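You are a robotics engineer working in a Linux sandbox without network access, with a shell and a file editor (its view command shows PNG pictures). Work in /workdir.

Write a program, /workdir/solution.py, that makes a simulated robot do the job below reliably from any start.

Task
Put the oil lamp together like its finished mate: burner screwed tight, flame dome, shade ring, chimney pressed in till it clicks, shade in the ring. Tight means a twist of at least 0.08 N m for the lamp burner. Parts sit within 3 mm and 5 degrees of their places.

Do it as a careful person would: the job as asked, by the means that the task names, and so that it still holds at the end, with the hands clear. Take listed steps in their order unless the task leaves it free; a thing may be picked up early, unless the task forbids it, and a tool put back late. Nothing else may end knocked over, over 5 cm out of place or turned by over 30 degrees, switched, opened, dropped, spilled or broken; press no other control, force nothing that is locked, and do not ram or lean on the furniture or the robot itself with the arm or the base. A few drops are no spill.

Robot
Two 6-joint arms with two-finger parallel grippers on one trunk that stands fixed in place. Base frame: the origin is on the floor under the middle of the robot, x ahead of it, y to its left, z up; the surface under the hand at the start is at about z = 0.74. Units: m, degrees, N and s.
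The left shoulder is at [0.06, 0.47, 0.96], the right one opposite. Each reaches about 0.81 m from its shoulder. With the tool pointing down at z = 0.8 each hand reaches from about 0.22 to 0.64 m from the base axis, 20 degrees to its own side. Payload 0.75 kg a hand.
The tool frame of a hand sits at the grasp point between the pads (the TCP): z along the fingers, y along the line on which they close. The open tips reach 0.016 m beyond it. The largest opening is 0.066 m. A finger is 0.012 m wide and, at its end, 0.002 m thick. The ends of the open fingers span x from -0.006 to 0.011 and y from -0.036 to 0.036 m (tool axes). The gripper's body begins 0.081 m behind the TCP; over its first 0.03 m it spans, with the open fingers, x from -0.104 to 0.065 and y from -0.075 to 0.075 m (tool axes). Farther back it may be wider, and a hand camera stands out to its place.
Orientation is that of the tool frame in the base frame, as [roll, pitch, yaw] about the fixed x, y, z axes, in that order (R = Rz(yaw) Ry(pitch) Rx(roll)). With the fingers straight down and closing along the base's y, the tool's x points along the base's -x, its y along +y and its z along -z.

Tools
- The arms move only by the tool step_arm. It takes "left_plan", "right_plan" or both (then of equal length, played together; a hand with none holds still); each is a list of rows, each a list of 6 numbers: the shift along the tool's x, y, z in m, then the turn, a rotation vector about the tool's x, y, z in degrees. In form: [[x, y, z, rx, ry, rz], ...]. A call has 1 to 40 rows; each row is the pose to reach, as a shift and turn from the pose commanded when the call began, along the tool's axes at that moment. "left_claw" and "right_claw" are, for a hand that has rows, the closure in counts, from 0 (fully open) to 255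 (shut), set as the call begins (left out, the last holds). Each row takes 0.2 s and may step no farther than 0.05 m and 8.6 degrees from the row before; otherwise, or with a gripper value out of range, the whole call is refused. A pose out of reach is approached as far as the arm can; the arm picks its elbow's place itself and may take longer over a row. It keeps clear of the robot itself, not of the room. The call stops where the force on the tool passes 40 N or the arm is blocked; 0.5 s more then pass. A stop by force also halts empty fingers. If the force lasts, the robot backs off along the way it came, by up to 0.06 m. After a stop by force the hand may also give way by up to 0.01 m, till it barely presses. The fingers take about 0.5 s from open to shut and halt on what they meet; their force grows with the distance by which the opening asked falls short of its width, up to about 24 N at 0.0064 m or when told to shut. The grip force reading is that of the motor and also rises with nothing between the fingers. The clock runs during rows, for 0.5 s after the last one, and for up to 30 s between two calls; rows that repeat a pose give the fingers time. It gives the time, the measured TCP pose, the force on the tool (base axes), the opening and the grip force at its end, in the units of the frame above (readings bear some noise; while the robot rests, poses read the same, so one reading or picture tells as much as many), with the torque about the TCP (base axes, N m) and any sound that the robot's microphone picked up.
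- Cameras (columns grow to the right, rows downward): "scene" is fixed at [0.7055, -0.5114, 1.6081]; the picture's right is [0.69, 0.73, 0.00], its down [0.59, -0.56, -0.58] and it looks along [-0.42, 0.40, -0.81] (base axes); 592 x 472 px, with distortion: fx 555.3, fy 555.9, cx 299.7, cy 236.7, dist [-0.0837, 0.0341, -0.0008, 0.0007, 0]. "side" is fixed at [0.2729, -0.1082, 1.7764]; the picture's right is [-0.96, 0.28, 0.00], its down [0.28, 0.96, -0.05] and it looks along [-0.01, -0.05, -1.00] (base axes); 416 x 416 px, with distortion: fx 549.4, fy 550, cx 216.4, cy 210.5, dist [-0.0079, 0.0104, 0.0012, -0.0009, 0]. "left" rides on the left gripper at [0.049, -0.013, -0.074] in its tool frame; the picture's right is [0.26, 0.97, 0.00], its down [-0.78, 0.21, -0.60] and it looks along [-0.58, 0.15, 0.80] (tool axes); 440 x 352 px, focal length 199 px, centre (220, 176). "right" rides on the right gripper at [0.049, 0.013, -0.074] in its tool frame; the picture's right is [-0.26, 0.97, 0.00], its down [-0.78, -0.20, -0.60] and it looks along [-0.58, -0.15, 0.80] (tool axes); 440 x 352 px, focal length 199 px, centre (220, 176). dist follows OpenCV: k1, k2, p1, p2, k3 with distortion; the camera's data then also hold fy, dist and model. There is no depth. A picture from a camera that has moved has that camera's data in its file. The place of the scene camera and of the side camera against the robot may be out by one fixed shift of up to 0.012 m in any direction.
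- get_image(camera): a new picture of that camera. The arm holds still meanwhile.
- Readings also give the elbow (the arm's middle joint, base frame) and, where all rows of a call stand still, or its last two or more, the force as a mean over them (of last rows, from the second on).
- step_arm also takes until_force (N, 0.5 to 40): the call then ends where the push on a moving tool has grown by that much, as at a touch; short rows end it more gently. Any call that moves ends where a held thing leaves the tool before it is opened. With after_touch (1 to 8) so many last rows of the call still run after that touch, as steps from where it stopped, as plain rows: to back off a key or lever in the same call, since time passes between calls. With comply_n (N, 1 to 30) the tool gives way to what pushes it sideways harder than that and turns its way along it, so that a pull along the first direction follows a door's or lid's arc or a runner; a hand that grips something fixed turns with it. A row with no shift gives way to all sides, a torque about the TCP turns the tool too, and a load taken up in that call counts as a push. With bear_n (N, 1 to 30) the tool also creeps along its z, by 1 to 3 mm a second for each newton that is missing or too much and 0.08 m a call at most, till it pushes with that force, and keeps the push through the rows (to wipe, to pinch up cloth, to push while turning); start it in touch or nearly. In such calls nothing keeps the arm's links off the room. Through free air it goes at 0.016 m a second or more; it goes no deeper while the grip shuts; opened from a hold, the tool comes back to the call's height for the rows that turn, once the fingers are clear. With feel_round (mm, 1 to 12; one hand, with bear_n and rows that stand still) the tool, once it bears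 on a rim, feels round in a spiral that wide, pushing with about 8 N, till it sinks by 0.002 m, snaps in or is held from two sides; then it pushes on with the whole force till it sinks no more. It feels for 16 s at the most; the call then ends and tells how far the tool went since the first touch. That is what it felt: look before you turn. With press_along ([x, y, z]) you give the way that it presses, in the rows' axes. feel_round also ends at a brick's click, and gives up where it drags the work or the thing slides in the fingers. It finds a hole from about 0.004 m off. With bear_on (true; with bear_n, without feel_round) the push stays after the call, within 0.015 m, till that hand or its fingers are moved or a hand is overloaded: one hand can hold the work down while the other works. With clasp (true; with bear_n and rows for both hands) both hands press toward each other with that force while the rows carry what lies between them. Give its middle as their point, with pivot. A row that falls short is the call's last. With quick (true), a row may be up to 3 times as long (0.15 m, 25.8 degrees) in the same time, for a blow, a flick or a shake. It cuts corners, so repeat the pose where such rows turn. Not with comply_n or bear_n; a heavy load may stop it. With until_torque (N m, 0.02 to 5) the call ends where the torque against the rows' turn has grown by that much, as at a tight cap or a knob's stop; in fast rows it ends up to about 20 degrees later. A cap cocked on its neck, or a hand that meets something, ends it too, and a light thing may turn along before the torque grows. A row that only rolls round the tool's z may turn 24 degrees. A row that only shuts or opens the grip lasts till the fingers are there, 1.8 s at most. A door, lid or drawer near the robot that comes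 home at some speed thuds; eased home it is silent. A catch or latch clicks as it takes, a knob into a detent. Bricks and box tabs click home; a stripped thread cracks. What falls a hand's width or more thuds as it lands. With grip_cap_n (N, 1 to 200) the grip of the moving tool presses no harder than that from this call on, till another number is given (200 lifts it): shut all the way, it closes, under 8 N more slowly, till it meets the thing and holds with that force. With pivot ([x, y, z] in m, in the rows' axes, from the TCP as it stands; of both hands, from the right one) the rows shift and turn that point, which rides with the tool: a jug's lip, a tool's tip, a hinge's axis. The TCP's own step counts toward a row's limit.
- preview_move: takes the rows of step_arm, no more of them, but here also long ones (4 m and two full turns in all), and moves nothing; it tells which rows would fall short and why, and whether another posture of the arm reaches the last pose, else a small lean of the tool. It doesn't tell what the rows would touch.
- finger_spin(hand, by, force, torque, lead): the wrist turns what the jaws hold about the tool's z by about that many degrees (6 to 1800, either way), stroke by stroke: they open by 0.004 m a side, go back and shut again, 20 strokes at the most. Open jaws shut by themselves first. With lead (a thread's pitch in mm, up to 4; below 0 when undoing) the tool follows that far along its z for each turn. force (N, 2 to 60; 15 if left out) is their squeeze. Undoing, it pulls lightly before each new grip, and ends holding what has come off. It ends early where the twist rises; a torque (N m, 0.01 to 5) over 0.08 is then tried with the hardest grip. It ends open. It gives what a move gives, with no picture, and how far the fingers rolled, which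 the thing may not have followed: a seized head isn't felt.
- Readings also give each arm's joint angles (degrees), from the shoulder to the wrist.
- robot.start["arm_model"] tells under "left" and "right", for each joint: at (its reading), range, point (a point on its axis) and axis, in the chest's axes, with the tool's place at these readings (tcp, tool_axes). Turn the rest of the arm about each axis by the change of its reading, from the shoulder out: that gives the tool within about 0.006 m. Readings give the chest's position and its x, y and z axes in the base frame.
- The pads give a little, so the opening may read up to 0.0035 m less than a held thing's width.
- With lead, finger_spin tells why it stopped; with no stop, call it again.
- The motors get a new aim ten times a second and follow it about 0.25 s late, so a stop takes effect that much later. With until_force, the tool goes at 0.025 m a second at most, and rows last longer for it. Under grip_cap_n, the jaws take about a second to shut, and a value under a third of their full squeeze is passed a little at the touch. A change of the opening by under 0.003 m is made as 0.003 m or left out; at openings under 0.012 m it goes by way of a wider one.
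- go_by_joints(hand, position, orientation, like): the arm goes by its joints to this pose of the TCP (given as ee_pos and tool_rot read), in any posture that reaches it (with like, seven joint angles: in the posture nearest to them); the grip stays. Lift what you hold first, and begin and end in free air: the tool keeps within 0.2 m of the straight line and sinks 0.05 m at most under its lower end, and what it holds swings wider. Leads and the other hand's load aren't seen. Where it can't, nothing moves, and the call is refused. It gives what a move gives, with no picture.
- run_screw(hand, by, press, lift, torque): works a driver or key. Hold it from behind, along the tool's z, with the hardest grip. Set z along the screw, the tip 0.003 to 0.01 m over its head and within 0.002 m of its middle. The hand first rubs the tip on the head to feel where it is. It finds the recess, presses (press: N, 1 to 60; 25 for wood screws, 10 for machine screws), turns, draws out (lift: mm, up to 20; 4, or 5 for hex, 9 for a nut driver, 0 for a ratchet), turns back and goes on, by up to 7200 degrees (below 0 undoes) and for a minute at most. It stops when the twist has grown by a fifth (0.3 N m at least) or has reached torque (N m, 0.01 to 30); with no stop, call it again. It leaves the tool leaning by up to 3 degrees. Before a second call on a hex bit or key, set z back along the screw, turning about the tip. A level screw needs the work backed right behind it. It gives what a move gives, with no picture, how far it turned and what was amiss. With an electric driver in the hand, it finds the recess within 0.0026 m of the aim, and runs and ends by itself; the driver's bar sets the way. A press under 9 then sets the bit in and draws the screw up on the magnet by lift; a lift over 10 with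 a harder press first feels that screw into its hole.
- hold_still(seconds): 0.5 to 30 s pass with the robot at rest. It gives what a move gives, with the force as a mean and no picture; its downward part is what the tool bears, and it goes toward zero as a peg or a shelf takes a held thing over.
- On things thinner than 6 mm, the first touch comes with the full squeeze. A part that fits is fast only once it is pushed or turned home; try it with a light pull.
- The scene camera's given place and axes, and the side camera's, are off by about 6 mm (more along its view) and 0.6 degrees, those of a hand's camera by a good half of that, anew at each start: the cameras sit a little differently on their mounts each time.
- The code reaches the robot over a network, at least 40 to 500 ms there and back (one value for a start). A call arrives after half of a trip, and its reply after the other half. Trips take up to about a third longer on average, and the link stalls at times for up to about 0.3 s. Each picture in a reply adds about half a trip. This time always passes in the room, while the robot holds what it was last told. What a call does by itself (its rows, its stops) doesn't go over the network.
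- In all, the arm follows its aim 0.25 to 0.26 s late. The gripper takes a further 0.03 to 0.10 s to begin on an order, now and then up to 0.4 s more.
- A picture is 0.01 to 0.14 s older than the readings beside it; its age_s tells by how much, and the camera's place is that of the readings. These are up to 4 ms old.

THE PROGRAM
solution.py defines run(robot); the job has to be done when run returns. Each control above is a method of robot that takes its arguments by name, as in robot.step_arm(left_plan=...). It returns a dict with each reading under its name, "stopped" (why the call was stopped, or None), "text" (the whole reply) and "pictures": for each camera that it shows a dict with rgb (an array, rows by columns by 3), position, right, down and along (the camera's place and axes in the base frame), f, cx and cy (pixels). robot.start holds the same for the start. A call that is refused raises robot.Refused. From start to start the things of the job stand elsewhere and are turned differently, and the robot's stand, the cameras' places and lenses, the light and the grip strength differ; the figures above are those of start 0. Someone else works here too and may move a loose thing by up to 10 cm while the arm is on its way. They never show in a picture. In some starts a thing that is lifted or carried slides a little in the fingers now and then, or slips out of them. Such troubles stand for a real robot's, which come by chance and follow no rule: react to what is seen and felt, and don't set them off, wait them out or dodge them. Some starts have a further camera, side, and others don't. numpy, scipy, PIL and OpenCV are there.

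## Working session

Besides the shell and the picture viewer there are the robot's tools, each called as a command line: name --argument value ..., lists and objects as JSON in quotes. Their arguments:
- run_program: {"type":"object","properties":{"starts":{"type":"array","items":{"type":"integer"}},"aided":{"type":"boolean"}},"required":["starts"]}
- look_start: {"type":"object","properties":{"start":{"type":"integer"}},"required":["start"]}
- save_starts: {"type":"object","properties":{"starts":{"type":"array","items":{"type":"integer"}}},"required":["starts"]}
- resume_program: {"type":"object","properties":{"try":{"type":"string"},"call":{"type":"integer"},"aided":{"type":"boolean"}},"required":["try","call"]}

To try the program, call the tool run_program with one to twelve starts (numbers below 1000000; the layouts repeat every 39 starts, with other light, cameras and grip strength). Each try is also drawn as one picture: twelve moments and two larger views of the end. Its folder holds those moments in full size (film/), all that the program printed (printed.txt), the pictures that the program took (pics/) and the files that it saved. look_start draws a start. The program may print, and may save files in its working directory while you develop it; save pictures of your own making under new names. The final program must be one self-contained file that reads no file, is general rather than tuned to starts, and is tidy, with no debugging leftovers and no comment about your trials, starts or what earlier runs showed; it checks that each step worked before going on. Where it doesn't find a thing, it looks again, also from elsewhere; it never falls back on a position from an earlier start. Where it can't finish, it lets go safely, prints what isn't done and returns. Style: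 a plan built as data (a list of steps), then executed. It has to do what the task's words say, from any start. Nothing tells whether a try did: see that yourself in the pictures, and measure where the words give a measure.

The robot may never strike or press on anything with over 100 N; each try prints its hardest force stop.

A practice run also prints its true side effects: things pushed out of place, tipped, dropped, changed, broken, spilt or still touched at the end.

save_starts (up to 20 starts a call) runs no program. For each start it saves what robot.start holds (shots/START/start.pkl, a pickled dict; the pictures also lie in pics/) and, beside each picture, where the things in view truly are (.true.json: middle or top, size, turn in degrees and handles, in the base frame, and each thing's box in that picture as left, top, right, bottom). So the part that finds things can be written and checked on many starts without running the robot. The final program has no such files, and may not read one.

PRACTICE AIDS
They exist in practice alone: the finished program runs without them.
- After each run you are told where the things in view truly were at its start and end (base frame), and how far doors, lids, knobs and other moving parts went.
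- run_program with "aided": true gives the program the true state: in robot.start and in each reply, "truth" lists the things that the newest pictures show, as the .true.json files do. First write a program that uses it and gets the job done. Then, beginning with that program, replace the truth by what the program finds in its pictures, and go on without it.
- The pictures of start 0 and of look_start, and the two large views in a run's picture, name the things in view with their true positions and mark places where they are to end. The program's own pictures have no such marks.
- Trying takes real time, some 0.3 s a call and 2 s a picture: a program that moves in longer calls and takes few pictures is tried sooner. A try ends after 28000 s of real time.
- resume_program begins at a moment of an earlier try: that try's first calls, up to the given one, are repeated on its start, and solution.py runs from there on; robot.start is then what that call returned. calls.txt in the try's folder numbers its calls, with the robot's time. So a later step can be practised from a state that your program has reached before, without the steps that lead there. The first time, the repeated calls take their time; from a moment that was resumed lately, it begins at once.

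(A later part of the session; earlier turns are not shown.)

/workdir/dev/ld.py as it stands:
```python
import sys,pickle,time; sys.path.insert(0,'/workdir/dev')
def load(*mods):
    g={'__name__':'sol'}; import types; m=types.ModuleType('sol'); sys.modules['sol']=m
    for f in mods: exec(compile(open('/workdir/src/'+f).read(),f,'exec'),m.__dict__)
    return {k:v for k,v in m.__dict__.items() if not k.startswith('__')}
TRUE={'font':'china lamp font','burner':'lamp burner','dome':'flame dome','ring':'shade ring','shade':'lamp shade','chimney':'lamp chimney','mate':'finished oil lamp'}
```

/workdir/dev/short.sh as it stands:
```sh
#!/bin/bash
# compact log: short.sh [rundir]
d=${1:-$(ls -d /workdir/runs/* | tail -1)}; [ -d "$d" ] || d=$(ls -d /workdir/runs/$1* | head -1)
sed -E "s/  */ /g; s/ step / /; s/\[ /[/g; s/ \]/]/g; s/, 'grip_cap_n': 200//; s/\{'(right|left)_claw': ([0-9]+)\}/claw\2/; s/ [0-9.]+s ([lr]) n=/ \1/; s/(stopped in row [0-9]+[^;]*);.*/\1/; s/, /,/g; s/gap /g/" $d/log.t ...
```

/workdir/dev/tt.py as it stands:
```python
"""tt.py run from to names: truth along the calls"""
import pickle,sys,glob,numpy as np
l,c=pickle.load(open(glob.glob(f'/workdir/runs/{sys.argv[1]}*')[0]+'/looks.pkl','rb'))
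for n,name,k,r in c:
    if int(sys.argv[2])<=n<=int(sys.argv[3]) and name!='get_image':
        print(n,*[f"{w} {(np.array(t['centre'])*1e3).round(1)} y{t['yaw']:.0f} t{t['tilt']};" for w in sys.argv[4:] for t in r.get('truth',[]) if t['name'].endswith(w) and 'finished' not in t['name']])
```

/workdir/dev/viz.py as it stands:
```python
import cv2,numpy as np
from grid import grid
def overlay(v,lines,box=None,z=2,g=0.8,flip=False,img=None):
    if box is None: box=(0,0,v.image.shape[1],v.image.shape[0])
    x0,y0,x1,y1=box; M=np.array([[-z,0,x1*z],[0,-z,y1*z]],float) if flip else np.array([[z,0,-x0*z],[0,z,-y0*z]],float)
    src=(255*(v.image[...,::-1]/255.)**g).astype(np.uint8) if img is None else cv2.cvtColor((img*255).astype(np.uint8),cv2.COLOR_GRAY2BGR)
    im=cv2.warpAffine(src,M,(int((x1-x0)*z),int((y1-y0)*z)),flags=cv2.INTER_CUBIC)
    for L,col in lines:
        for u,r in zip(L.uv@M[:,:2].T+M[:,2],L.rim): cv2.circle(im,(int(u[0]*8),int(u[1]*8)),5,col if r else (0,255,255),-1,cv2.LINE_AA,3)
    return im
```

```bash
cd /workdir/dev; ./short.sh 025 | cut -c1-250 | head -150; python3 tt.py 025 165 260 chimney font | awk 'NR%1==0' | uniq -f1
```

```text
STEP press the chimney in till it clicks
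>> pick chimney ('right',1.34,67,[46.0,44.0,72.0,7.0,34.0,-13.0])
#165 r3 claw62 [222.8 -466.5 1024.] g49.8 F [-1.8,-0.5,-1.3] [0.08,-0.26,-0.01]
#166 l32 [226.5 473. 1026.7] g62.4 F [4.0,-0.8,3.9] [-0.05,-0.17,-0.01]
#167 r30 [488.7 -17. 833.5] g49.8 F [-6.9,-6.5,3.3] [-0.05,0.04,0.04]
#168 look right ma:0.93/0.4/1 ch:0.93/1.0/2 | err ch[-4.7 -1.5 0.]
#169 r6 [488.1 -15.9 812.1] g49.8 F [1.5,1.4,3.7] [-0.21,0.18,0.08]
 settle [-0.87 0.34 -0.27] [-0.34 -0. 0.12] q [46. 46. 73. 6. 32. -12.]
#170 look right ma:0.98/0.2/2 ch:0.90/1.0/2 | err ch[-4.9 -1.5 0.]
#171 r8 [488.4 -16.6 767.7] g49.8 F [-7.1,-7.3,5.0] [-0.2,0.15,0.1]
 settle [-0.55 -0.2 -0.98] [-0.03 0.24 -0.05] q [46. 51. 73. 8. 27. -13.]
#172 look right ch:0.88/1.0/1 | err ch[-5. -1.4 0.]
#173 r3 claw255 [489. -16.2 768.] g26.5 F [-10.6,-10.6,3.8] [0.16,-0.24,-0.01]
#174 look right ch:0.75/0.5/1 | err ch[-5.7 -1.1 -0.3]t96.5/97
#175 r8 [487.7 -17.3 804.1] g26.5 F [3.7,2.9,-7.6] [0.13,-0.07,-0.05]
#176 look right ma:0.98/0.2/1 ch:0.81/0.5/6 | err ch[-5.8 -0.6 -0.3]t96.4/97
>> set_down right chimney
#177 r38 [355.8 -275.7 869.] g26.2 F [-2.4,0.0,2.1] [-0.03,-0.13,-0.2]
#178 look right ri:0.72/0.7/1 fo:0.93/0.8/1 bu:0.91/0.4/0 ch!:0.50/0.5/-1 | err fo[-6.1 -0.4 0.] ri[-6.3 -1. -0.7]t0.2/0 bu[-5.9 -0.3 1.1]t1.4/0
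in_hand chimney True [0.07 0.03 0.01 0.03 0.02 0.16 0.09 0.09 0.14 0.21 0.23 0.48 0.98 1.06 0.8 0.75 0.65 0.66 0.63 0.51 0.74 0.39 0.11 0.33 0.39] tilt 2.3 2 lean -65
#179 r7 [358.4 -276.8 842.] g26.2 F [1.4,-0.6,2.3] [0.13,0.16,0.05]
#180 look right fo:0.93/0.9/1 ch:0.65/0.5/11 | err fo[-6.1 -0.5 0.] ch[-7.2 -0.3 -2.1]t0.6/1
#181 r7 [359.4 -276. 827.] g26.2 F [-10.4,-4.8,9.8] [-0.23,0.02,0.04]
 misfit [-45.37 152.63 -115.67] 0.4
>> leave right chimney None
#182 r5 [359.6 -276. 827.] g26.2 F [2.8,-0.1,5.5] [0.05,0.19,0.16]
 press 0 moved [-0.05 0.06 -0.03 -0.01 0.01 0.04] lag [-0.05 0.34 0.02 -0.01 0.26 -0.04]
#183 r3 claw62 [359.9 -276.3 825.8] g50.2 F [1.4,-0.5,2.9] [0.18,0.15,0.04]
#184 r7 [359.5 -275.7 862.4] g50.2 F [9.7,2.2,-7.5] [-0.1,-0.18,-0.11]
#185 look right ri:0.72/0.5/3 fo:0.92/0.8/1 bu:0.83/0.2/0 ch:0.95/1.0/0 | err fo[-6. -0.5 0.] ri[-6.3 -0.9 -0.8]t0.4/0 bu[-5.8 -0.2 1.1]t1.4/0 ch[-6.1 -0.4 0.]
>> pick chimney ('right',0.22,10,[36.0,-1.0,122.0,-1.0,49.0,7.0])
#186 r3 claw62 [359.3 -275.8 862.6] g50.2 F [9.0,2.3,-6.1] [-0.08,-0.19,-0.14]
#187 r17 [347.5 -268.5 911.] g50.2 F [0.0,-0.3,3.9] [-0.06,0.19,-0.04]
#188 look right ri:0.74/0.2/2 fo:0.92/0.6/2 bu:0.96/0.3/1 sh:0.86/0.6/0 ms!:0.37/0.5/-1 ma:0.96/0.5/1 ch:0.93/1.0/1 | err fo[-5.7 -0.5 0.] ri[-6.2 -0.8 -0.8]t0.3/0 sh[-5.6 -0.1 0.5] bu[-5.5 -0.2 1.1]t1.4/0 ch[-5.6 -0.4 0.]
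#189 r7 [349.5 -267.4 876.1] g50.2 F [2.2,0.8,5.1] [-0.14,0.21,0.0]
 settle [0.73 1.12 2.06] [0.24 -0.11 0.17] q [36. 3. 125. -1. 42. 7.]
#190 look right fo:0.92/0.6/0 sh:0.86/0.6/0 ms!:0.45/0.5/-1 ma:0.95/0.5/0 ch:0.96/1.0/1 | err fo[-5.6 -0.5 0.] sh[-5.6 -0.2 0.5] ch[-5.5 -0.4 0.]
#191 r7 [349.1 -268. 846.1] g50.2 F [1.1,1.0,3.6] [-0.05,0.22,-0.03]
#192 r2 [348.8 -268.4 845.5] g50.2 F [1.4,2.0,3.0] [-0.13,0.24,-0.03]
 settle [-0.33 0.48 1.11] [0.09 -0.17 0.02] q [36. 7. 127. -2. 36. 8.]
#193 look right fo:0.89/0.5/0 sh:0.88/0.6/0 ma:0.99/0.5/0 ch:0.74/1.0/0 | err fo[-5.5 -0.6 0.] sh[-5.6 -0.3 0.5] ch[-5.5 -0.4 0.]
#194 r3 claw255 [348.7 -269.2 845.3] g25.9 F [1.1,0.7,4.4] [-0.12,0.16,0.02]
#195 look right fo:0.84/0.6/0 sh:0.98/0.4/0 ch:0.92/0.7/1 | err fo[-5.5 -0.6 0.] sh[-5.6 -0.3 0.5] ch[-5.1 -0.2 -0.6]t0.5/0
#196 r8 [347.5 -269.6 884.1] g25.4 F [0.7,-0.2,-8.2] [0.15,-0.2,0.0]
#197 look right ri:0.76/0.2/1 fo:0.87/0.7/1 sh:0.97/0.4/0 ch:0.91/0.7/0 | err fo[-5.5 -0.7 0.] ri[-6.1 -1. -0.7]t0.3/0 sh[-5.6 -0.3 0.5] ch[-5. -0.8 -1.]t0.9/1
#198 r19 [298.1 -115.7 1020.2] g25.4 F [-3.2,-5.9,-0.5] [-0.15,0.22,0.03]
#199 look right fo:0.89/0.4/0 ri:0.75/0.8/1 sh:0.93/0.7/0 ch!:0.54/0.7/0 do!:0.39/0.7/-1 | err fo[-5.5 -0.7 0.] ri[-6.1 -1. -0.7]t0.3/0 sh[-5.6 -0.3 0.5]
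in_hand chimney True [0.33 0.54 0.28 0.23 0.17 0.35 0.28 0.83 0.87 0.98 1.17 1. 0.86 0.61 0.48 0.42 0.43 0.48 0.63 0.67 0.31 0.29 0.23 0.27 0.23] tilt 10.1 1 lean 0
>> align right chimney 0.033
#200 r7 [298.8 -114.5 992.] g25.4 F [-7.2,-8.7,-4.0] [0.23,-0.08,-0.02]
#201 r4 [299.6 -112.4 992.2] g25.4 F [-5.9,-9.0,-3.5] [-0.09,0.1,0.03]
#202 r4 [298.2 -112.5 992.6] g25.4 F [-6.7,-8.9,-3.9] [0.2,-0.1,-0.04]
#203 r4 [298.6 -112. 992.9] g25.4 F [-5.4,-8.0,-3.0] [-0.17,0.16,0.0]
#204 r4 [300.1 -112. 992.9] g25.4 F [-2.1,-4.1,0.0] [-0.16,0.2,-0.01]
#205 r4 [300.1 -112. 992.8] g25.4 F [-3.1,-3.9,-1.5] [0.13,-0.08,-0.03]
#206 r4 [300.1 -111.9 992.8] g25.4 F [-0.9,-1.1,1.1] [-0.08,0.05,0.01]
#207 r4 [299. -113.3 993.] g25.4 F [-4.4,-7.2,-3.6] [0.23,-0.13,0.0]
#208 r4 [299.5 -112.5 992.9] g25.4 F [-5.3,-6.1,-1.8] [-0.06,0.09,0.0]
 settle [0.21 0.08 -0.05] [-0.21 -0.09 0.08] q [56. 14. 85. 0. 81. -3.]
#209 look right fo:0.65/0.6/0 ri:0.65/0.9/1 sh:0.91/0.9/0 ch!:0.35/0.7/-1 do!:0.00/0.8/-1 | err fo[-5.6 -0.6 0.] ri[-6.1 -0.9 -0.7]t0.3/0 sh[-5.6 -0.3 0.5]
in_hand chimney True [0.05 0.49 0.47 0.45 0.29 0.33 0.33 0.35 0.55 0.76 0.99 0.92 0.92 0.5 1.07 0.71 0.61 0.38 0.37 0.38 0.5 0.53 0.23 0.22 0.2] tilt 10.1 10 lean 10
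#210 r6 [300. -113.3 991.3] g25.4 F [3.0,4.8,3.6] [-0.21,0.14,0.01]
#211 r5 [299.8 -113.6 991.1] g25.4 F [3.5,5.1,3.1] [-0.23,0.09,0.02]
#212 r5 [299.3 -114.1 990.7] g25.4 F [3.5,6.1,2.9] [-0.21,0.12,0.02]
#213 r5 [299.4 -113.8 993.] g25.4 F [2.8,3.7,3.2] [-0.22,0.08,-0.01]
 settle [-0.22 -0.05 -0.6] [-0.15 0.2 0.06] q [56. 7. 95. 1. 68. -4.]
#214 look right fo:0.91/0.4/0 ri:0.74/0.9/1 sh:0.98/0.6/0 ch!:0.63/0.7/0 do!:0.03/0.9/-1 | err fo[-5.6 -0.6 0.] ri[-6.1 -0.9 -0.8]t0.4/0 sh[-5.6 -0.3 0.5]
in_hand chimney True [0.27 0.24 0.26 0.24 0.42 0.36 0.5 0.33 1.08 1.18 0.94 0.92 0.83 0.64 0.51 0.45 0.45 0.56 0.63 0.64 0.37 0.35 0.36 0.23 0.2] tilt 14.3 0 lean -4
#215 r7 [299.4 -112.6 995.6] g25.4 F [-2.0,-0.3,2.5] [-0.21,0.13,0.03]
#216 r3 [299.4 -112.4 994.1] g25.4 F [1.7,2.2,3.9] [-0.17,0.06,0.02]
#217 r2 [298.6 -112. 993.9] g25.4 F [-0.6,-1.2,2.0] [-0.09,0.04,0.01]
#218 r4 [298.5 -112.6 992.9] g25.4 F [1.4,2.0,4.6] [-0.18,0.13,-0.02]
#219 r4 [299.9 -112.4 992.5] g25.4 F [0.7,0.2,2.7] [-0.16,0.17,0.03]
#220 r4 [298.6 -111.8 991.2] g25.4 F [1.9,3.7,3.6] [-0.26,0.07,0.04]
#221 r4 [299.6 -112.7 990.7] g25.4 F [2.4,4.0,2.6] [-0.21,0.12,0.01]
#222 r4 [299.4 -112.9 990.] g25.4 F [3.3,4.8,2.9] [-0.14,0.01,0.05]
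#223 r5 [300. -111.5 995.1] g25.4 F [0.8,0.5,4.9] [-0.22,0.08,0.0]
 settle [0.3 1.18 3.02] [0.46 -0.12 -0.02] q [56. 16. 81. 1. 86. -3.]
#224 look right ri:0.71/0.9/1 fo:0.63/0.9/0 sh:0.95/1.0/0 ch!:0.41/0.6/-1 do!:0.00/0.8/-1 | err fo[-5.6 -0.6 0.] ri[-6.1 -0.9 -0.8]t0.4/0 sh[-5.6 -0.3 0.5]
in_hand chimney True [0.5 0.57 0.42 0.5 0.64 0.41 0.57 0.35 0.37 0.37 0.79 1.04 0.93 0.66 1.24 1.46 1.02 0.49 0.38 0.32 0.38 0.5 0.55 0.49 0.24] tilt 13.8 14 lean 10
#225 r7 [300.7 -113.7 992.8] g25.4 F [8.4,11.3,1.4] [-0.23,0.11,-0.01]
#226 r4 [298.6 -113.4 992.2] g25.4 F [7.9,10.9,2.5] [-0.21,0.12,0.04]
#227 r4 [299.1 -114.2 991.8] g25.4 F [7.4,11.2,0.7] [-0.13,0.01,0.0]
 settle [0.12 -0.5 -1.54] [-0.09 -0.09 0.08] q [56. 7. 95. 1. 68. -3.]
#228 look right fo:0.94/0.3/0 ri:0.75/0.9/1 sh:0.98/0.6/0 ch!:0.62/0.7/0 do!:0.00/0.8/-1 | err fo[-5.6 -0.5 0.] ri[-6.1 -0.9 -0.8]t0.4/0 sh[-5.6 -0.3 0.5]
in_hand chimney True [0.42 0.2 0.34 0.24 0.37 0.37 0.54 0.32 0.98 1.09 0.99 0.86 0.92 0.62 0.52 0.39 0.44 0.54 0.61 0.64 0.38 0.34 0.25 0.24 0.21] tilt 15.0 0 lean -5
>> align right chimney 0.018
#229 r7 [298.1 -110. 985.8] g25.4 F [-4.6,-7.2,3.6] [0.26,-0.16,0.04]
#230 r4 [298.2 -110. 985.7] g25.4 F [6.1,8.0,16.2] [-0.32,0.21,0.0]
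#231 r4 [297.4 -110.7 985.5] g25.4 F [0.8,0.6,13.3] [0.25,-0.13,-0.02]
#232 r4 [297.5 -110.7 985.5] g25.4 F [2.6,4.2,17.3] [-0.13,0.09,0.05]
#233 r4 [297.4 -110.8 985.5] g25.4 F [-2.7,-5.2,14.8] [0.19,-0.08,0.0]
#234 r4 [297.3 -111. 985.4] g25.4 F [1.8,3.3,20.2] [-0.27,0.19,-0.02]
#235 r4 [297.2 -111.5 985.7] g25.4 F [-0.4,-1.9,16.3] [0.18,-0.09,0.01]
#236 r4 [297.4 -111.2 985.6] g25.4 F [2.3,0.9,23.8] [-0.4,0.23,0.0]
#237 r4 [297.6 -111.2 985.6] g25.4 F [-2.4,-3.8,19.3] [-0.07,-0.23,-0.01]
PRINT Trouble when I came to press the chimney in till it clicks: the right arm does not get to its place.
>> recover
#238 r3 claw255 [297.6 -111.1 985.6] g25.4 F [-2.1,-3.1,19.7] [-0.05,-0.25,-0.01]
#239 r8 [295.8 -110.5 1033.5] g25.4 F [0.8,0.9,-6.3] [0.21,-0.16,0.02]
#240 look right fo:0.61/0.9/0 ri:0.50/0.9/2 sh:0.95/1.0/0 ch:0.63/0.5/2 do!:0.00/0.8/-1 | err fo[-5.6 -0.5 0.] ri[-6.1 -0.9 -0.9]t0.4/0 sh[-5.6 -0.3 0.5] ch[0.2 7.1 -2.7]t1.4/11
#241 r1 [297.1 -112.8 1008.1] g25.4 F [0.6,1.1,3.7] [-0.23,0.05,0.03]
#242 look right fo!:0.50/1.0/-1 ri!:0.41/0.9/-1 sh:0.93/1.0/1 ch!:0.31/1.0/-1 do!:0.00/0.8/-1 | err sh[-5.5 -0.3 0.5]
in_hand chimney True [0.38 0.27 0.29 0.41 0.53 0.37 0.73 0.31 0.39 0.46 1.07 1.09 0.93 0.93 1.43 1.43 0.55 0.3 0.32 0.27 0.31 0.42 0.52 0.37 0.18] tilt 14.7 13 lean 8
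#243 look scene ms:0.79/1.0/1 ma:0.85/0.8/2 fo:0.95/0.9/0 sh:0.92/1.0/0 ri:0.80/0.9/2 bu:0.74/0.5/0 ch!:0.30/0.7/-1 do:0.86/0.7/1 | err fo[-5.5 -0.6 0.] do[-4.6 0. -0.4]t1.6/0 ri[-6. -0.9 -0.8]t0.5/0 sh[-5.5 -0.2 0.5] bu[-5.3 -0.3 1.1]t1.4/0
#244 look side ms:0.93/1.0/1 ma:0.88/0.8/0 sh:0.95/1.0/1 | err sh[-5.4 -0.1 0.5]
>> align right chimney 0.033
#245 r7 [293.8 -118.6 993.4] g25.4 F [7.3,11.2,1.4] [-0.2,0.11,0.01]
#246 r5 [296. -118.4 988.4] g25.4 F [0.2,0.6,4.3] [-0.23,0.15,0.03]
#247 r6 [296. -117.1 989.6] g25.4 F [0.9,1.4,3.5] [-0.21,0.14,0.03]
#248 r5 [295.8 -117. 991.5] g25.4 F [1.0,0.5,3.6] [-0.22,0.13,0.02]
#249 r5 [296. -116.5 992.4] g25.4 F [1.6,1.2,3.8] [-0.21,0.13,-0.01]
#250 r5 [295.8 -116.5 993.1] g25.4 F [0.9,0.8,4.0] [-0.23,0.12,0.05]
#251 r5 [295.6 -117. 995.2] g25.4 F [0.8,1.3,5.3] [-0.19,0.18,0.02]
#252 r4 [295.8 -116.8 993.5] g25.4 F [-0.8,-2.1,1.5] [-0.23,0.14,-0.04]
#253 r5 [295.8 -116.7 994.6] g25.4 F [1.0,1.3,4.2] [-0.23,0.13,-0.02]
 settle [-1.25 -1.09 -2.16] [-0.36 0.28 0.17] q [57. 8. 93. -1. 71. -2.]
#254 look right fo:0.85/0.3/0 ri:0.75/0.9/0 sh:0.93/0.7/0 ch:0.58/0.7/18 do!:0.00/0.7/-1 | err fo[-5.5 -0.5 0.] ri[-6. -0.9 -0.8]t0.5/0 sh[-5.5 -0.2 0.5] ch[-4.8 1.2 -2.3]t0.5/2
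#255 r4 [294.4 -113.7 993.5] g25.4 F [2.0,2.5,4.1] [-0.28,0.11,0.02]
#256 r4 [296.9 -115.2 993.1] g25.4 F [-1.3,-2.2,0.6] [0.16,-0.08,0.01]
#257 r5 [297.2 -114.9 992.7] g25.4 F [0.6,1.5,3.1] [-0.24,0.11,0.02]
#258 r5 [296.9 -115.4 993.3] g25.4 F [0.7,2.5,4.3] [-0.24,0.11,0.0]
#259 r4 [297. -114.9 992.] g25.4 F [-0.7,-0.7,0.8] [-0.18,0.15,-0.01]
#260 r5 [297.7 -114.2 992.3] g25.4 F [2.4,3.2,3.8] [-0.2,0.11,0.02]
#261 r5 [297.9 -115. 993.2] g25.4 F [2.4,4.2,2.9] [-0.12,0.01,0.0]
 settle [-0.29 -0.44 -1.87] [-0.12 0.4 -0.03] q [56. 8. 93. -0. 71. -3.]
#262 look right fo:0.86/0.4/0 ri:0.74/0.9/1 sh:0.93/0.7/0 ch:0.53/0.7/4 do!:0.00/0.8/-1 | err fo[-5.5 -0.4 0.] ri[-6. -0.8 -0.8]t0.5/0 sh[-5.5 -0.2 0.5] ch[-4.6 -0.3 -2.1]t0.2/1
>> align right chimney 0.018
#263 r5 [297.2 -114.4 981.2] g25.4 F [1.7,0.7,4.1] [-0.18,0.15,0.0]
#264 r4 [296.8 -115.3 979.5] g25.4 F [-1.5,-2.6,0.9] [-0.01,-0.01,0.01]
#265 r4 [297.2 -114.4 979.2] g25.4 F [-0.6,-1.2,3.1] [-0.17,0.16,0.02]
#266 r4 [297.1 -114.4 979.] g25.4 F [0.6,-1.6,2.7] [-0.18,0.17,0.0]
#267 r4 [297.7 -114.4 978.4] g25.4 F [-0.9,-1.8,1.0] [-0.17,0.2,0.02]
#268 r4 [297.7 -114.4 978.2] g25.4 F [-1.2,-2.1,2.0] [-0.12,0.18,-0.02]
#269 r4 [297.7 -114.3 978.1] g25.4 F [-0.6,-2.4,1.2] [-0.14,0.19,0.0]
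#270 r4 [297.7 -114.3 978.] g25.4 F [-1.5,-2.1,1.9] [-0.09,0.16,0.03]
 settle [-0.06 -0.59 -1.3] [-0.28 -0.16 0.01] q [56. 9. 95. -1. 69. -3.]
#271 look right fo:0.91/0.3/0 ri:0.74/0.9/0 sh:0.98/0.6/0 ch!:0.33/0.7/-1 do!:0.00/0.9/-1 | err fo[-5.6 -0.4 0.] ri[-6. -0.8 -0.9]t0.5/0 sh[-5.5 -0.2 0.5]
in_hand chimney False [0.19 0.42 0.26 0.25 0.3 0.26 0.41 0.94 0.91 0.86 0.92 0.94 0.81 0.61 0.47 0.46 0.44 0.42 0.48 0.69 0.62 0.27 0.25 0.2 0.18] tilt 4.0 1 lean 3
#272 r5 [296.5 -112.5 978.7] g25.4 F [0.0,0.5,2.4] [-0.17,0.21,0.02]
#273 r4 [297.5 -112.1 977.8] g25.4 F [2.0,2.6,4.3] [-0.18,0.19,-0.01]
 settle [0.47 0.65 -0.41] [0. -0.27 -0.13] q [57. 12. 91. -1. 74. -2.]
#274 look right ri:0.72/0.9/0 fo:0.80/0.4/0 sh:0.92/0.7/0 ch!:0.35/0.6/-1 do!:0.00/0.9/-1 | err fo[-5.6 -0.4 0.] ri[-6. -0.8 -0.9]t0.6/0 sh[-5.6 -0.2 0.5]
in_hand chimney False [0.2 0.21 0.3 0.59 0.32 0.46 0.35 0.63 0.85 0.88 0.88 0.97 0.75 0.66 0.59 0.49 0.44 0.49 0.33 0.37 0.55 0.57 0.29 0.24 0.18] tilt 4.8 2 lean -1
#275 r5 [297.3 -111.3 975.9] g25.4 F [-4.0,-4.7,-1.0] [0.09,-0.02,0.01]
#276 r4 [298.8 -111.5 975.7] g25.4 F [-2.8,-4.0,0.1] [-0.14,0.24,0.02]
 settle [0.53 -0.59 -1.47] [-0.09 -0.04 0.03] q [57. 15. 86. -1. 80. -2.]
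#277 look right ri:0.73/0.9/1 fo:0.80/0.6/0 sh:0.92/0.8/0 ch!:0.53/0.6/0 do!:0.00/0.8/-1 | err fo[-5.6 -0.4 0.] ri[-6. -0.8 -0.9]t0.6/0 sh[-5.5 -0.2 0.5]
in_hand chimney False [0.08 0.13 0.27 0.35 0.21 0.45 0.39 0.74 0.68 0.68 0.87 0.81 0.65 0.59 0.58 0.55 0.5 0.35 0.26 0.36 0.37 0.53 0.56 0.19 0.14] tilt 8.6 2 lean -10
#278 r6 [299.4 -111.6 975.5] g25.4 F [-5.0,-7.7,-2.1] [-0.02,-0.08,0.01]
165 chimney [506.  12. 760.] y-127 t97; font [ 302. -118.  788.] y29 t0;
173 chimney [507.  12. 760.] y-129 t97; font [ 302. -118.  788.] y29 t0;
175 chimney [506.  10. 796.] y-130 t97; font [ 302. -118.  788.] y29 t0;
177 chimney [ 345. -270.  836.] y-38 t2; font [ 302. -118.  788.] y29 t0;
179 chimney [ 349. -271.  809.] y-38 t1; font [ 302. -118.  788.] y29 t0;
181 chimney [ 349. -271.  794.] y-38 t0; font [ 302. -118.  788.] y29 t0;
196 chimney [ 348. -272.  833.] y-43 t1; font [ 302. -118.  788.] y29 t0;
198 chimney [ 301. -119.  969.] y-13 t1; font [ 302. -118.  788.] y29 t0;
200 chimney [ 298. -126.  942.] y-14 t10; font [ 302. -118.  788.] y29 t0;
201 chimney [ 298. -124.  942.] y-14 t10; font [ 302. -118.  788.] y29 t0;
202 chimney [ 296. -124.  943.] y-14 t10; font [ 302. -118.  788.] y29 t0;
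203 chimney [ 297. -123.  943.] y-14 t10; font [ 302. -118.  788.] y29 t0;
204 chimney [ 299. -123.  943.] y-14 t10; font [ 302. -118.  788.] y29 t0;
207 chimney [ 298. -125.  943.] y-14 t10; font [ 302. -118.  788.] y29 t0;
208 chimney [ 298. -124.  943.] y-14 t10; font [ 302. -118.  788.] y29 t0;
210 chimney [ 302. -117.  940.] y-13 t0; font [ 302. -118.  788.] y29 t0;
211 chimney [ 302. -118.  939.] y-13 t0; font [ 302. -118.  788.] y29 t0;
213 chimney [ 302. -118.  941.] y-13 t0; font [ 302. -118.  788.] y29 t0;
215 chimney [ 295. -127.  947.] y-14 t14; font [ 302. -118.  788.] y29 t0;
216 chimney [ 295. -126.  945.] y-14 t14; font [ 302. -118.  788.] y29 t0;
218 chimney [ 295. -126.  944.] y-14 t14; font [ 302. -118.  788.] y29 t0;
219 chimney [ 296. -127.  944.] y-14 t14; font [ 302. -118.  788.] y29 t0;
220 chimney [ 295. -126.  942.] y-14 t14; font [ 302. -118.  788.] y29 t0;
221 chimney [ 296. -127.  942.] y-14 t14; font [ 302. -118.  788.] y29 t0;
222 chimney [ 296. -127.  941.] y-14 t14; font [ 302. -118.  788.] y29 t0;
223 chimney [ 296. -125.  946.] y-14 t14; font [ 302. -118.  788.] y29 t0;
225 chimney [ 303. -118.  941.] y-14 t1; font [ 302. -118.  788.] y29 t0;
226 chimney [ 301. -118.  941.] y-14 t1; font [ 302. -118.  788.] y29 t0;
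227 chimney [ 302. -118.  940.] y-14 t0; font [ 302. -118.  788.] y29 t0;
229 chimney [ 297. -124.  937.] y-14 t12; font [ 302. -118.  788.] y29 t0;
231 chimney [ 296. -125.  937.] y-14 t11; font [ 302. -118.  788.] y29 t0;
236 chimney [ 296. -125.  937.] y-15 t11; font [ 302. -118.  788.] y29 t0;
237 chimney [ 297. -125.  937.] y-14 t11; font [ 302. -118.  788.] y29 t0;
239 chimney [ 295. -124.  985.] y-14 t11; font [ 302. -118.  788.] y29 t0;
241 chimney [ 294. -128.  960.] y-14 t13; font [ 302. -118.  788.] y29 t0;
245 chimney [ 297. -124.  942.] y-14 t1; font [ 302. -118.  788.] y29 t0;
246 chimney [ 300. -124.  937.] y-14 t1; font [ 302. -118.  788.] y29 t0;
247 chimney [ 300. -122.  939.] y-14 t1; font [ 302. -118.  788.] y29 t0;
248 chimney [ 300. -122.  941.] y-14 t1; font [ 302. -118.  788.] y29 t0;
249 chimney [ 300. -121.  942.] y-14 t1; font [ 302. -118.  788.] y29 t0;
250 chimney [ 300. -122.  942.] y-14 t1; font [ 302. -118.  788.] y29 t0;
251 chimney [ 300. -122.  944.] y-14 t2; font [ 302. -118.  788.] y29 t0;
252 chimney [ 300. -122.  943.] y-14 t1; font [ 302. -118.  788.] y29 t0;
253 chimney [ 300. -122.  943.] y-14 t2; font [ 302. -118.  788.] y29 t0;
255 chimney [ 298. -118.  942.] y-14 t2; font [ 302. -118.  788.] y29 t0;
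256 chimney [ 301. -119.  942.] y-15 t2; font [ 302. -118.  788.] y29 t0;
257 chimney [ 301. -120.  942.] y-14 t1; font [ 302. -118.  788.] y29 t0;
258 chimney [ 300. -120.  942.] y-14 t1; font [ 302. -118.  788.] y29 t0;
259 chimney [ 301. -120.  941.] y-14 t1; font [ 302. -118.  788.] y29 t0;
260 chimney [ 301. -119.  941.] y-14 t1; font [ 302. -118.  788.] y29 t0;
```

```bash
cd /workdir/dev; python3 rl.py 025 s600 c3 197:chimney:45\< 199:chimney:45\< 199:chimney:45- 262:chimney:45\< 262:chimney:45- 271:chimney:45-; ./short.sh 025 | cut -c1-250 | sed -n '150,215p'
```

```text
#278 r6 [299.4 -111.6 975.5] g25.4 F [-5.0,-7.7,-2.1] [-0.02,-0.08,0.01]
#279 r4 [299.8 -111. 974.7] g25.4 F [-2.5,-5.2,0.2] [-0.13,0.03,0.01]
#280 r5 [300.8 -109. 977.] g25.4 F [3.2,4.9,2.8] [-0.11,0.04,-0.02]
#281 r4 [299.7 -111.1 975.8] g25.4 F [5.4,6.2,1.8] [0.13,-0.1,0.01]
 settle [-0.13 -0.44 -0.99] [-0.28 0.11 -0.32] q [56. 21. 77. -1. 91. -3.]
#282 look right ri!:0.77/0.8/74 fo:0.60/0.6/8 sh:0.93/1.0/4 ch!:0.41/0.6/-1 do!:0.00/0.8/-1 | err fo[-3.8 3.3 -3.] sh[-5.5 -0.1 0.5]
in_hand chimney False [0.05 0.01 0.14 0.23 0.3 0.28 0.41 0.75 0.9 0.58 0.71 0.67 0.74 0.48 0.37 0.36 0.54 0.33 0.24 0.17 0.16 0.19 0.22 0.49 0.48] tilt 19.1 8 lean -29
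MARK offered chimney 282
#283 r8 [299.3 -110.7 959.8] g25.4 F [-4.3,-8.5,7.2] [0.2,-0.28,0.07]
 misfit [-3.11 -1.9 5.43] 1.4
#284 r5 [300.6 -109.1 954.4] g25.4 F [1.1,2.4,5.1] [-0.05,0.09,-0.02]
 press 6 moved [-0.01 0.49 0.12 -0. -0.81 0.17] lag [-0.08 0.33 -0.14 0.15 0.25 0.02]
#285 r5 [303.8 -108.1 952.4] g25.5 F [1.9,2.4,18.0] [-0.36,0.47,0.04] heard: snap
 press 11 moved [-0.11 0.02 0.09 -0.39 -0.92 -0.61] lag [-0.18 -0.62 -0.43 -0.15 0.81 -0.8]
#286 r5 [304.5 -107.6 952.2] g25.5 F [-3.8,-5.8,24.3] [-0.45,0.39,0.0]
 press 16 moved [-0.01 -0.02 0.01 -0.01 -0.29 -0.17] lag [-0.09 -1.14 -0.79 0.18 2.03 -0.39]
#287 r5 [305.5 -105.9 951.7] g25.7 F [-1.6,-0.8,33.0] [-0.52,0.43,-0.01]
 press 21 moved [0.13 -0.01 -0.02 -0.37 -0.64 -0.03] lag [0.06 -1.61 -1.1 -0.12 2.28 -0.29]
#288 r5 [307.1 -103.1 948.2] g25.9 F [-2.6,-3.2,32.3] [-0.56,0.39,-0.03]
 press 26 moved [0.07 -0.01 0.35 -0.01 -1.45 -0.09] lag [-0. -2.1 -1.02 0.02 1.98 -0.34]
#289 r5 [308.5 -100.7 942.] g26.1 F [-0.1,0.7,38.8] [-0.61,0.5,-0.02]
 press 31 moved [0.01 0.16 0.65 -0. -1.66 -0.43] lag [-0.06 -2.44 -1.04 0.03 2.12 -0.69]
#290 r5 [308.3 -100.1 941.9] g26.3 F [-4.1,-5.0,-4.5] [0.27,-0.25,0.02] stops so far: 1,the hardest at 44 N stopped in row 2 (right hand): the force on the tool passed its limit at 44 N (the readings are from after the stop)
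 press 36 moved [0.03 -0.03 0.04 0.05 -0.16 -0.07] lag [0. 0. 0. 0. 0. 0.]
>> leave right chimney font
#291 r5 [308.3 -100.1 941.9] g26.2 F [4.4,6.0,2.1] [-0.29,0.27,0.01] stops so far: 1,the hardest at 44 N
 press 0 moved [0. 0. 0. 0. 0. 0.] lag [-0.07 0.4 0.06 0.04 0.24 -0.1]
#292 r3 claw62 [308.9 -99.3 941.6] g50.2 F [5.2,6.1,1.5] [-0.24,0.11,0.01] stops so far: 1,the hardest at 44 N
#293 r7 [308.5 -99.4 980.8] g50.2 F [0.7,0.1,-5.7] [0.21,-0.14,-0.01] stops so far: 1,the hardest at 44 N
#294 look right ri!:0.16/0.7/-1 fo:0.86/0.5/15 sh:0.97/1.0/1 ch!:0.00/0.7/-1 do:0.75/0.9/1 | err fo[-4.7 -0.1 0.] do[-4.7 0.4 -0.4]t1.6/0 sh[-5.4 -0. 0.5]
PRINT Trouble when I came to press the chimney in till it clicks: the chimney is not where it was.
>> recover
#295 r3 claw31 [308.7 -99.2 983.9] g58.2 F [-0.1,-0.6,-5.8] [0.22,-0.06,0.0] stops so far: 1,the hardest at 44 N
#296 r8 [308. -100.6 1042.] g58.2 F [-10.5,-15.3,-6.3] [0.26,-0.06,0.0] stops so far: 1,the hardest at 44 N
#297 look right fo:0.88/1.0/0 ri:0.79/0.9/1 ms:0.85/0.2/0 sh:0.95/1.0/1 ma:0.94/0.4/1 do:0.81/0.9/0 | err fo[-5.1 -0.1 0.] do[-5.1 0.4 -0.4]t1.6/0 ri[-4.5 -0.4 -0.9]t0.6/0 sh[-5.3 0.1 0.5]
search chimney ['right'] False [0.03 0.02 0.01] 
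search_lamp chimney False [0.12 0.1 0.1] 
#298 551.5s go_b r n=0 [224.8 -465. 1024.4] g58.2 F [5.4,0.4,4.8] [-0.01,0.23,-0.06] stops so far: 1,the hardest at 44 N
#299 look scene ms:0.79/1.0/0 ma:0.82/0.8/2 fo:0.91/0.9/0 sh:0.93/1.0/0 ri:0.79/0.9/1 bu:0.68/0.5/0 do!:0.23/0.7/-1 | err fo[-5.5 -0.1 0.] ri[-4.9 -0.4 -0.9]t0.6/0 sh[-5.4 0.2 0.5] bu[-5.3 -0. 1.1]t1.4/0
#300 look side ms:0.91/1.0/0 ma:0.89/0.8/0 fo:0.57/0.5/2 sh:0.97/1.0/0 ri:0.89/0.9/1 do!:0.26/0.8/-1 | err fo[-5.6 -0.4 0.] ri[-5. -0.7 -0.9]t0.6/0 sh[-5.4 0.2 0.5]
search chimney ['scene','side'] False [0. -0.17 -0.25] 
search_lamp chimney False [0.54 0.51 0.47] 
#301 r20 [160. -284.8 1048.6] g58.2 F [-3.3,-4.5,-5.8] [0.06,0.05,-0.03] stops so far: 1,the hardest at 44 N
#302 look scene ms:0.79/1.0/0 ma:0.86/0.8/1 fo:0.95/0.9/0 sh:0.93/1.0/0 ri:0.80/0.9/1 bu:0.68/0.5/0 do!:0.17/0.7/-1 | err fo[-5.7 -0.4 0.] ri[-5.1 -0.7 -0.9]t0.6/0 sh[-5.5 0.2 0.5] bu[-5.5 -0.3 1.1]t1.4/0
#303 look side ms:0.92/1.0/0 ma:0.88/0.8/0 fo:0.70/0.4/1 sh:0.96/1.0/0 ri:0.87/0.9/1 do!:0.29/0.8/-1 | err fo[-5.8 -0.5 0.] ri[-5.1 -0.8 -0.9]t0.6/0 sh[-5.5 0.3 0.5]
#304 look right fo:0.90/0.9/1 sh:0.96/0.3/0 ri:0.89/0.9/1 ms:0.77/0.7/0 ma:0.89/0.7/0 bu:0.62/0.5/1 do!:0.00/0.7/-1 | err fo[-5.7 -0.4 0.] ri[-5. -0.7 -0.8]t0.6/0 sh[-5.4 0.3 0.5] bu[-5.5 -0.3 1.1]t1.4/0
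search chimney ['scene','side','right'] False [0.08 0.01 0.] 
search_lamp chimney True [0.79 0.79 0.77] [1.44 2.28 -3.36] 8.45369830064897
>> pick chimney ('right',0.19,10,[55.0,14.0,79.0,1.0,85.0,-3.0])
#305 r3 claw62 [160.5 -283.2 1049.5] g50.2 F [-2.4,-4.3,-5.1] [0.22,-0.08,-0.03] stops so far: 1,the hardest at 44 N
#306 r16 [307.2 -104.1 1018.9] g50.2 F [-6.5,-9.4,-5.3] [0.17,-0.13,-0.02] stops so far: 1,the hardest at 44 N
#307 look right fo:0.83/0.9/0 ri:0.76/0.9/0 sh:0.94/1.0/0 ch!:0.12/1.0/-1 do!:0.00/1.0/-1 | err fo[-5.7 -0.4 0.] ri[-5. -0.7 -0.9]t0.6/0 sh[-5.3 0.3 0.5]
PRINT Trouble when I came to press the chimney in till it clicks: the chimney is not where it was.
>> recover
#308 r19 [226.1 -465.6 1027.8] g50.2 F [5.6,0.0,4.1] [-0.04,-0.15,-0.04] stops so far: 1,the hardest at 44 N
#309 look scene ms:0.78/1.0/0 ma:0.84/0.8/1 fo:0.92/0.9/0 sh:0.92/1.0/0 ri:0.80/0.9/1 bu:0.71/0.5/0 do!:0.20/0.7/-1 | err fo[-5.7 -0.4 0.] ri[-5.1 -0.7 -0.8]t0.6/0 sh[-5.4 0.3 0.5] bu[-5.5 -0.3 1.]t1.3/0
#310 look side ms:0.92/1.0/0 ma:0.91/0.8/0 fo:0.59/0.5/1 sh:0.96/1.0/0 ri:0.86/0.9/1 do!:0.31/0.8/-1 | err fo[-5.8 -0.5 0.] ri[-5.1 -0.7 -0.8]t0.6/0 sh[-5.4 0.4 0.5]
search chimney ['scene','side'] False [0. -0.17 -0.25] 
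search_lamp chimney False [0.56 0.54 0.5] 
#311 r21 [162. -284.6 1049.3] g50.2 F [-2.3,-4.1,-5.0] [-0.01,0.03,0.02] stops so far: 1,the hardest at 44 N
#312 look scene ms:0.79/1.0/0 ma:0.83/0.8/1 fo:0.93/0.9/0 sh:0.96/1.0/0 ri:0.78/0.9/1 bu:0.69/0.5/0 do!:0.16/0.7/-1 | err fo[-5.8 -0.5 0.] ri[-5.2 -0.7 -0.8]t0.6/0 sh[-5.4 0.4 0.5] bu[-5.6 -0.3 1.]t1.3/0
#313 look side ms:0.95/1.0/0 ma:0.87/0.8/0 fo:0.58/0.5/1 sh:0.97/1.0/0 ri:0.85/0.9/1 do!:0.24/0.8/-1 | err fo[-5.8 -0.5 0.] ri[-5.2 -0.8 -0.8]t0.6/0 sh[-5.4 0.4 0.5]
#314 look right fo:0.91/0.9/0 sh:1.00/0.4/0 ri:0.88/0.9/1 ms:0.89/0.5/0 ma:0.97/0.5/1 bu:0.51/0.4/0 do!:0.00/0.8/-1 | err fo[-5.8 -0.5 0.] ri[-5.1 -0.7 -0.8]t0.6/0 sh[-5.4 0.5 0.5] bu[-5.5 -0.3 1.]t1.3/0
search chimney ['scene','side','right'] False [0.01 0. 0.] 
search_lamp chimney True [0.79 0.78 0.78] [0.95 2.01 -3.34] 8.216660351477978
>> pick chimney ('right',0.2,10,[56.0,14.0,79.0,1.0,85.0,-6.0])
```

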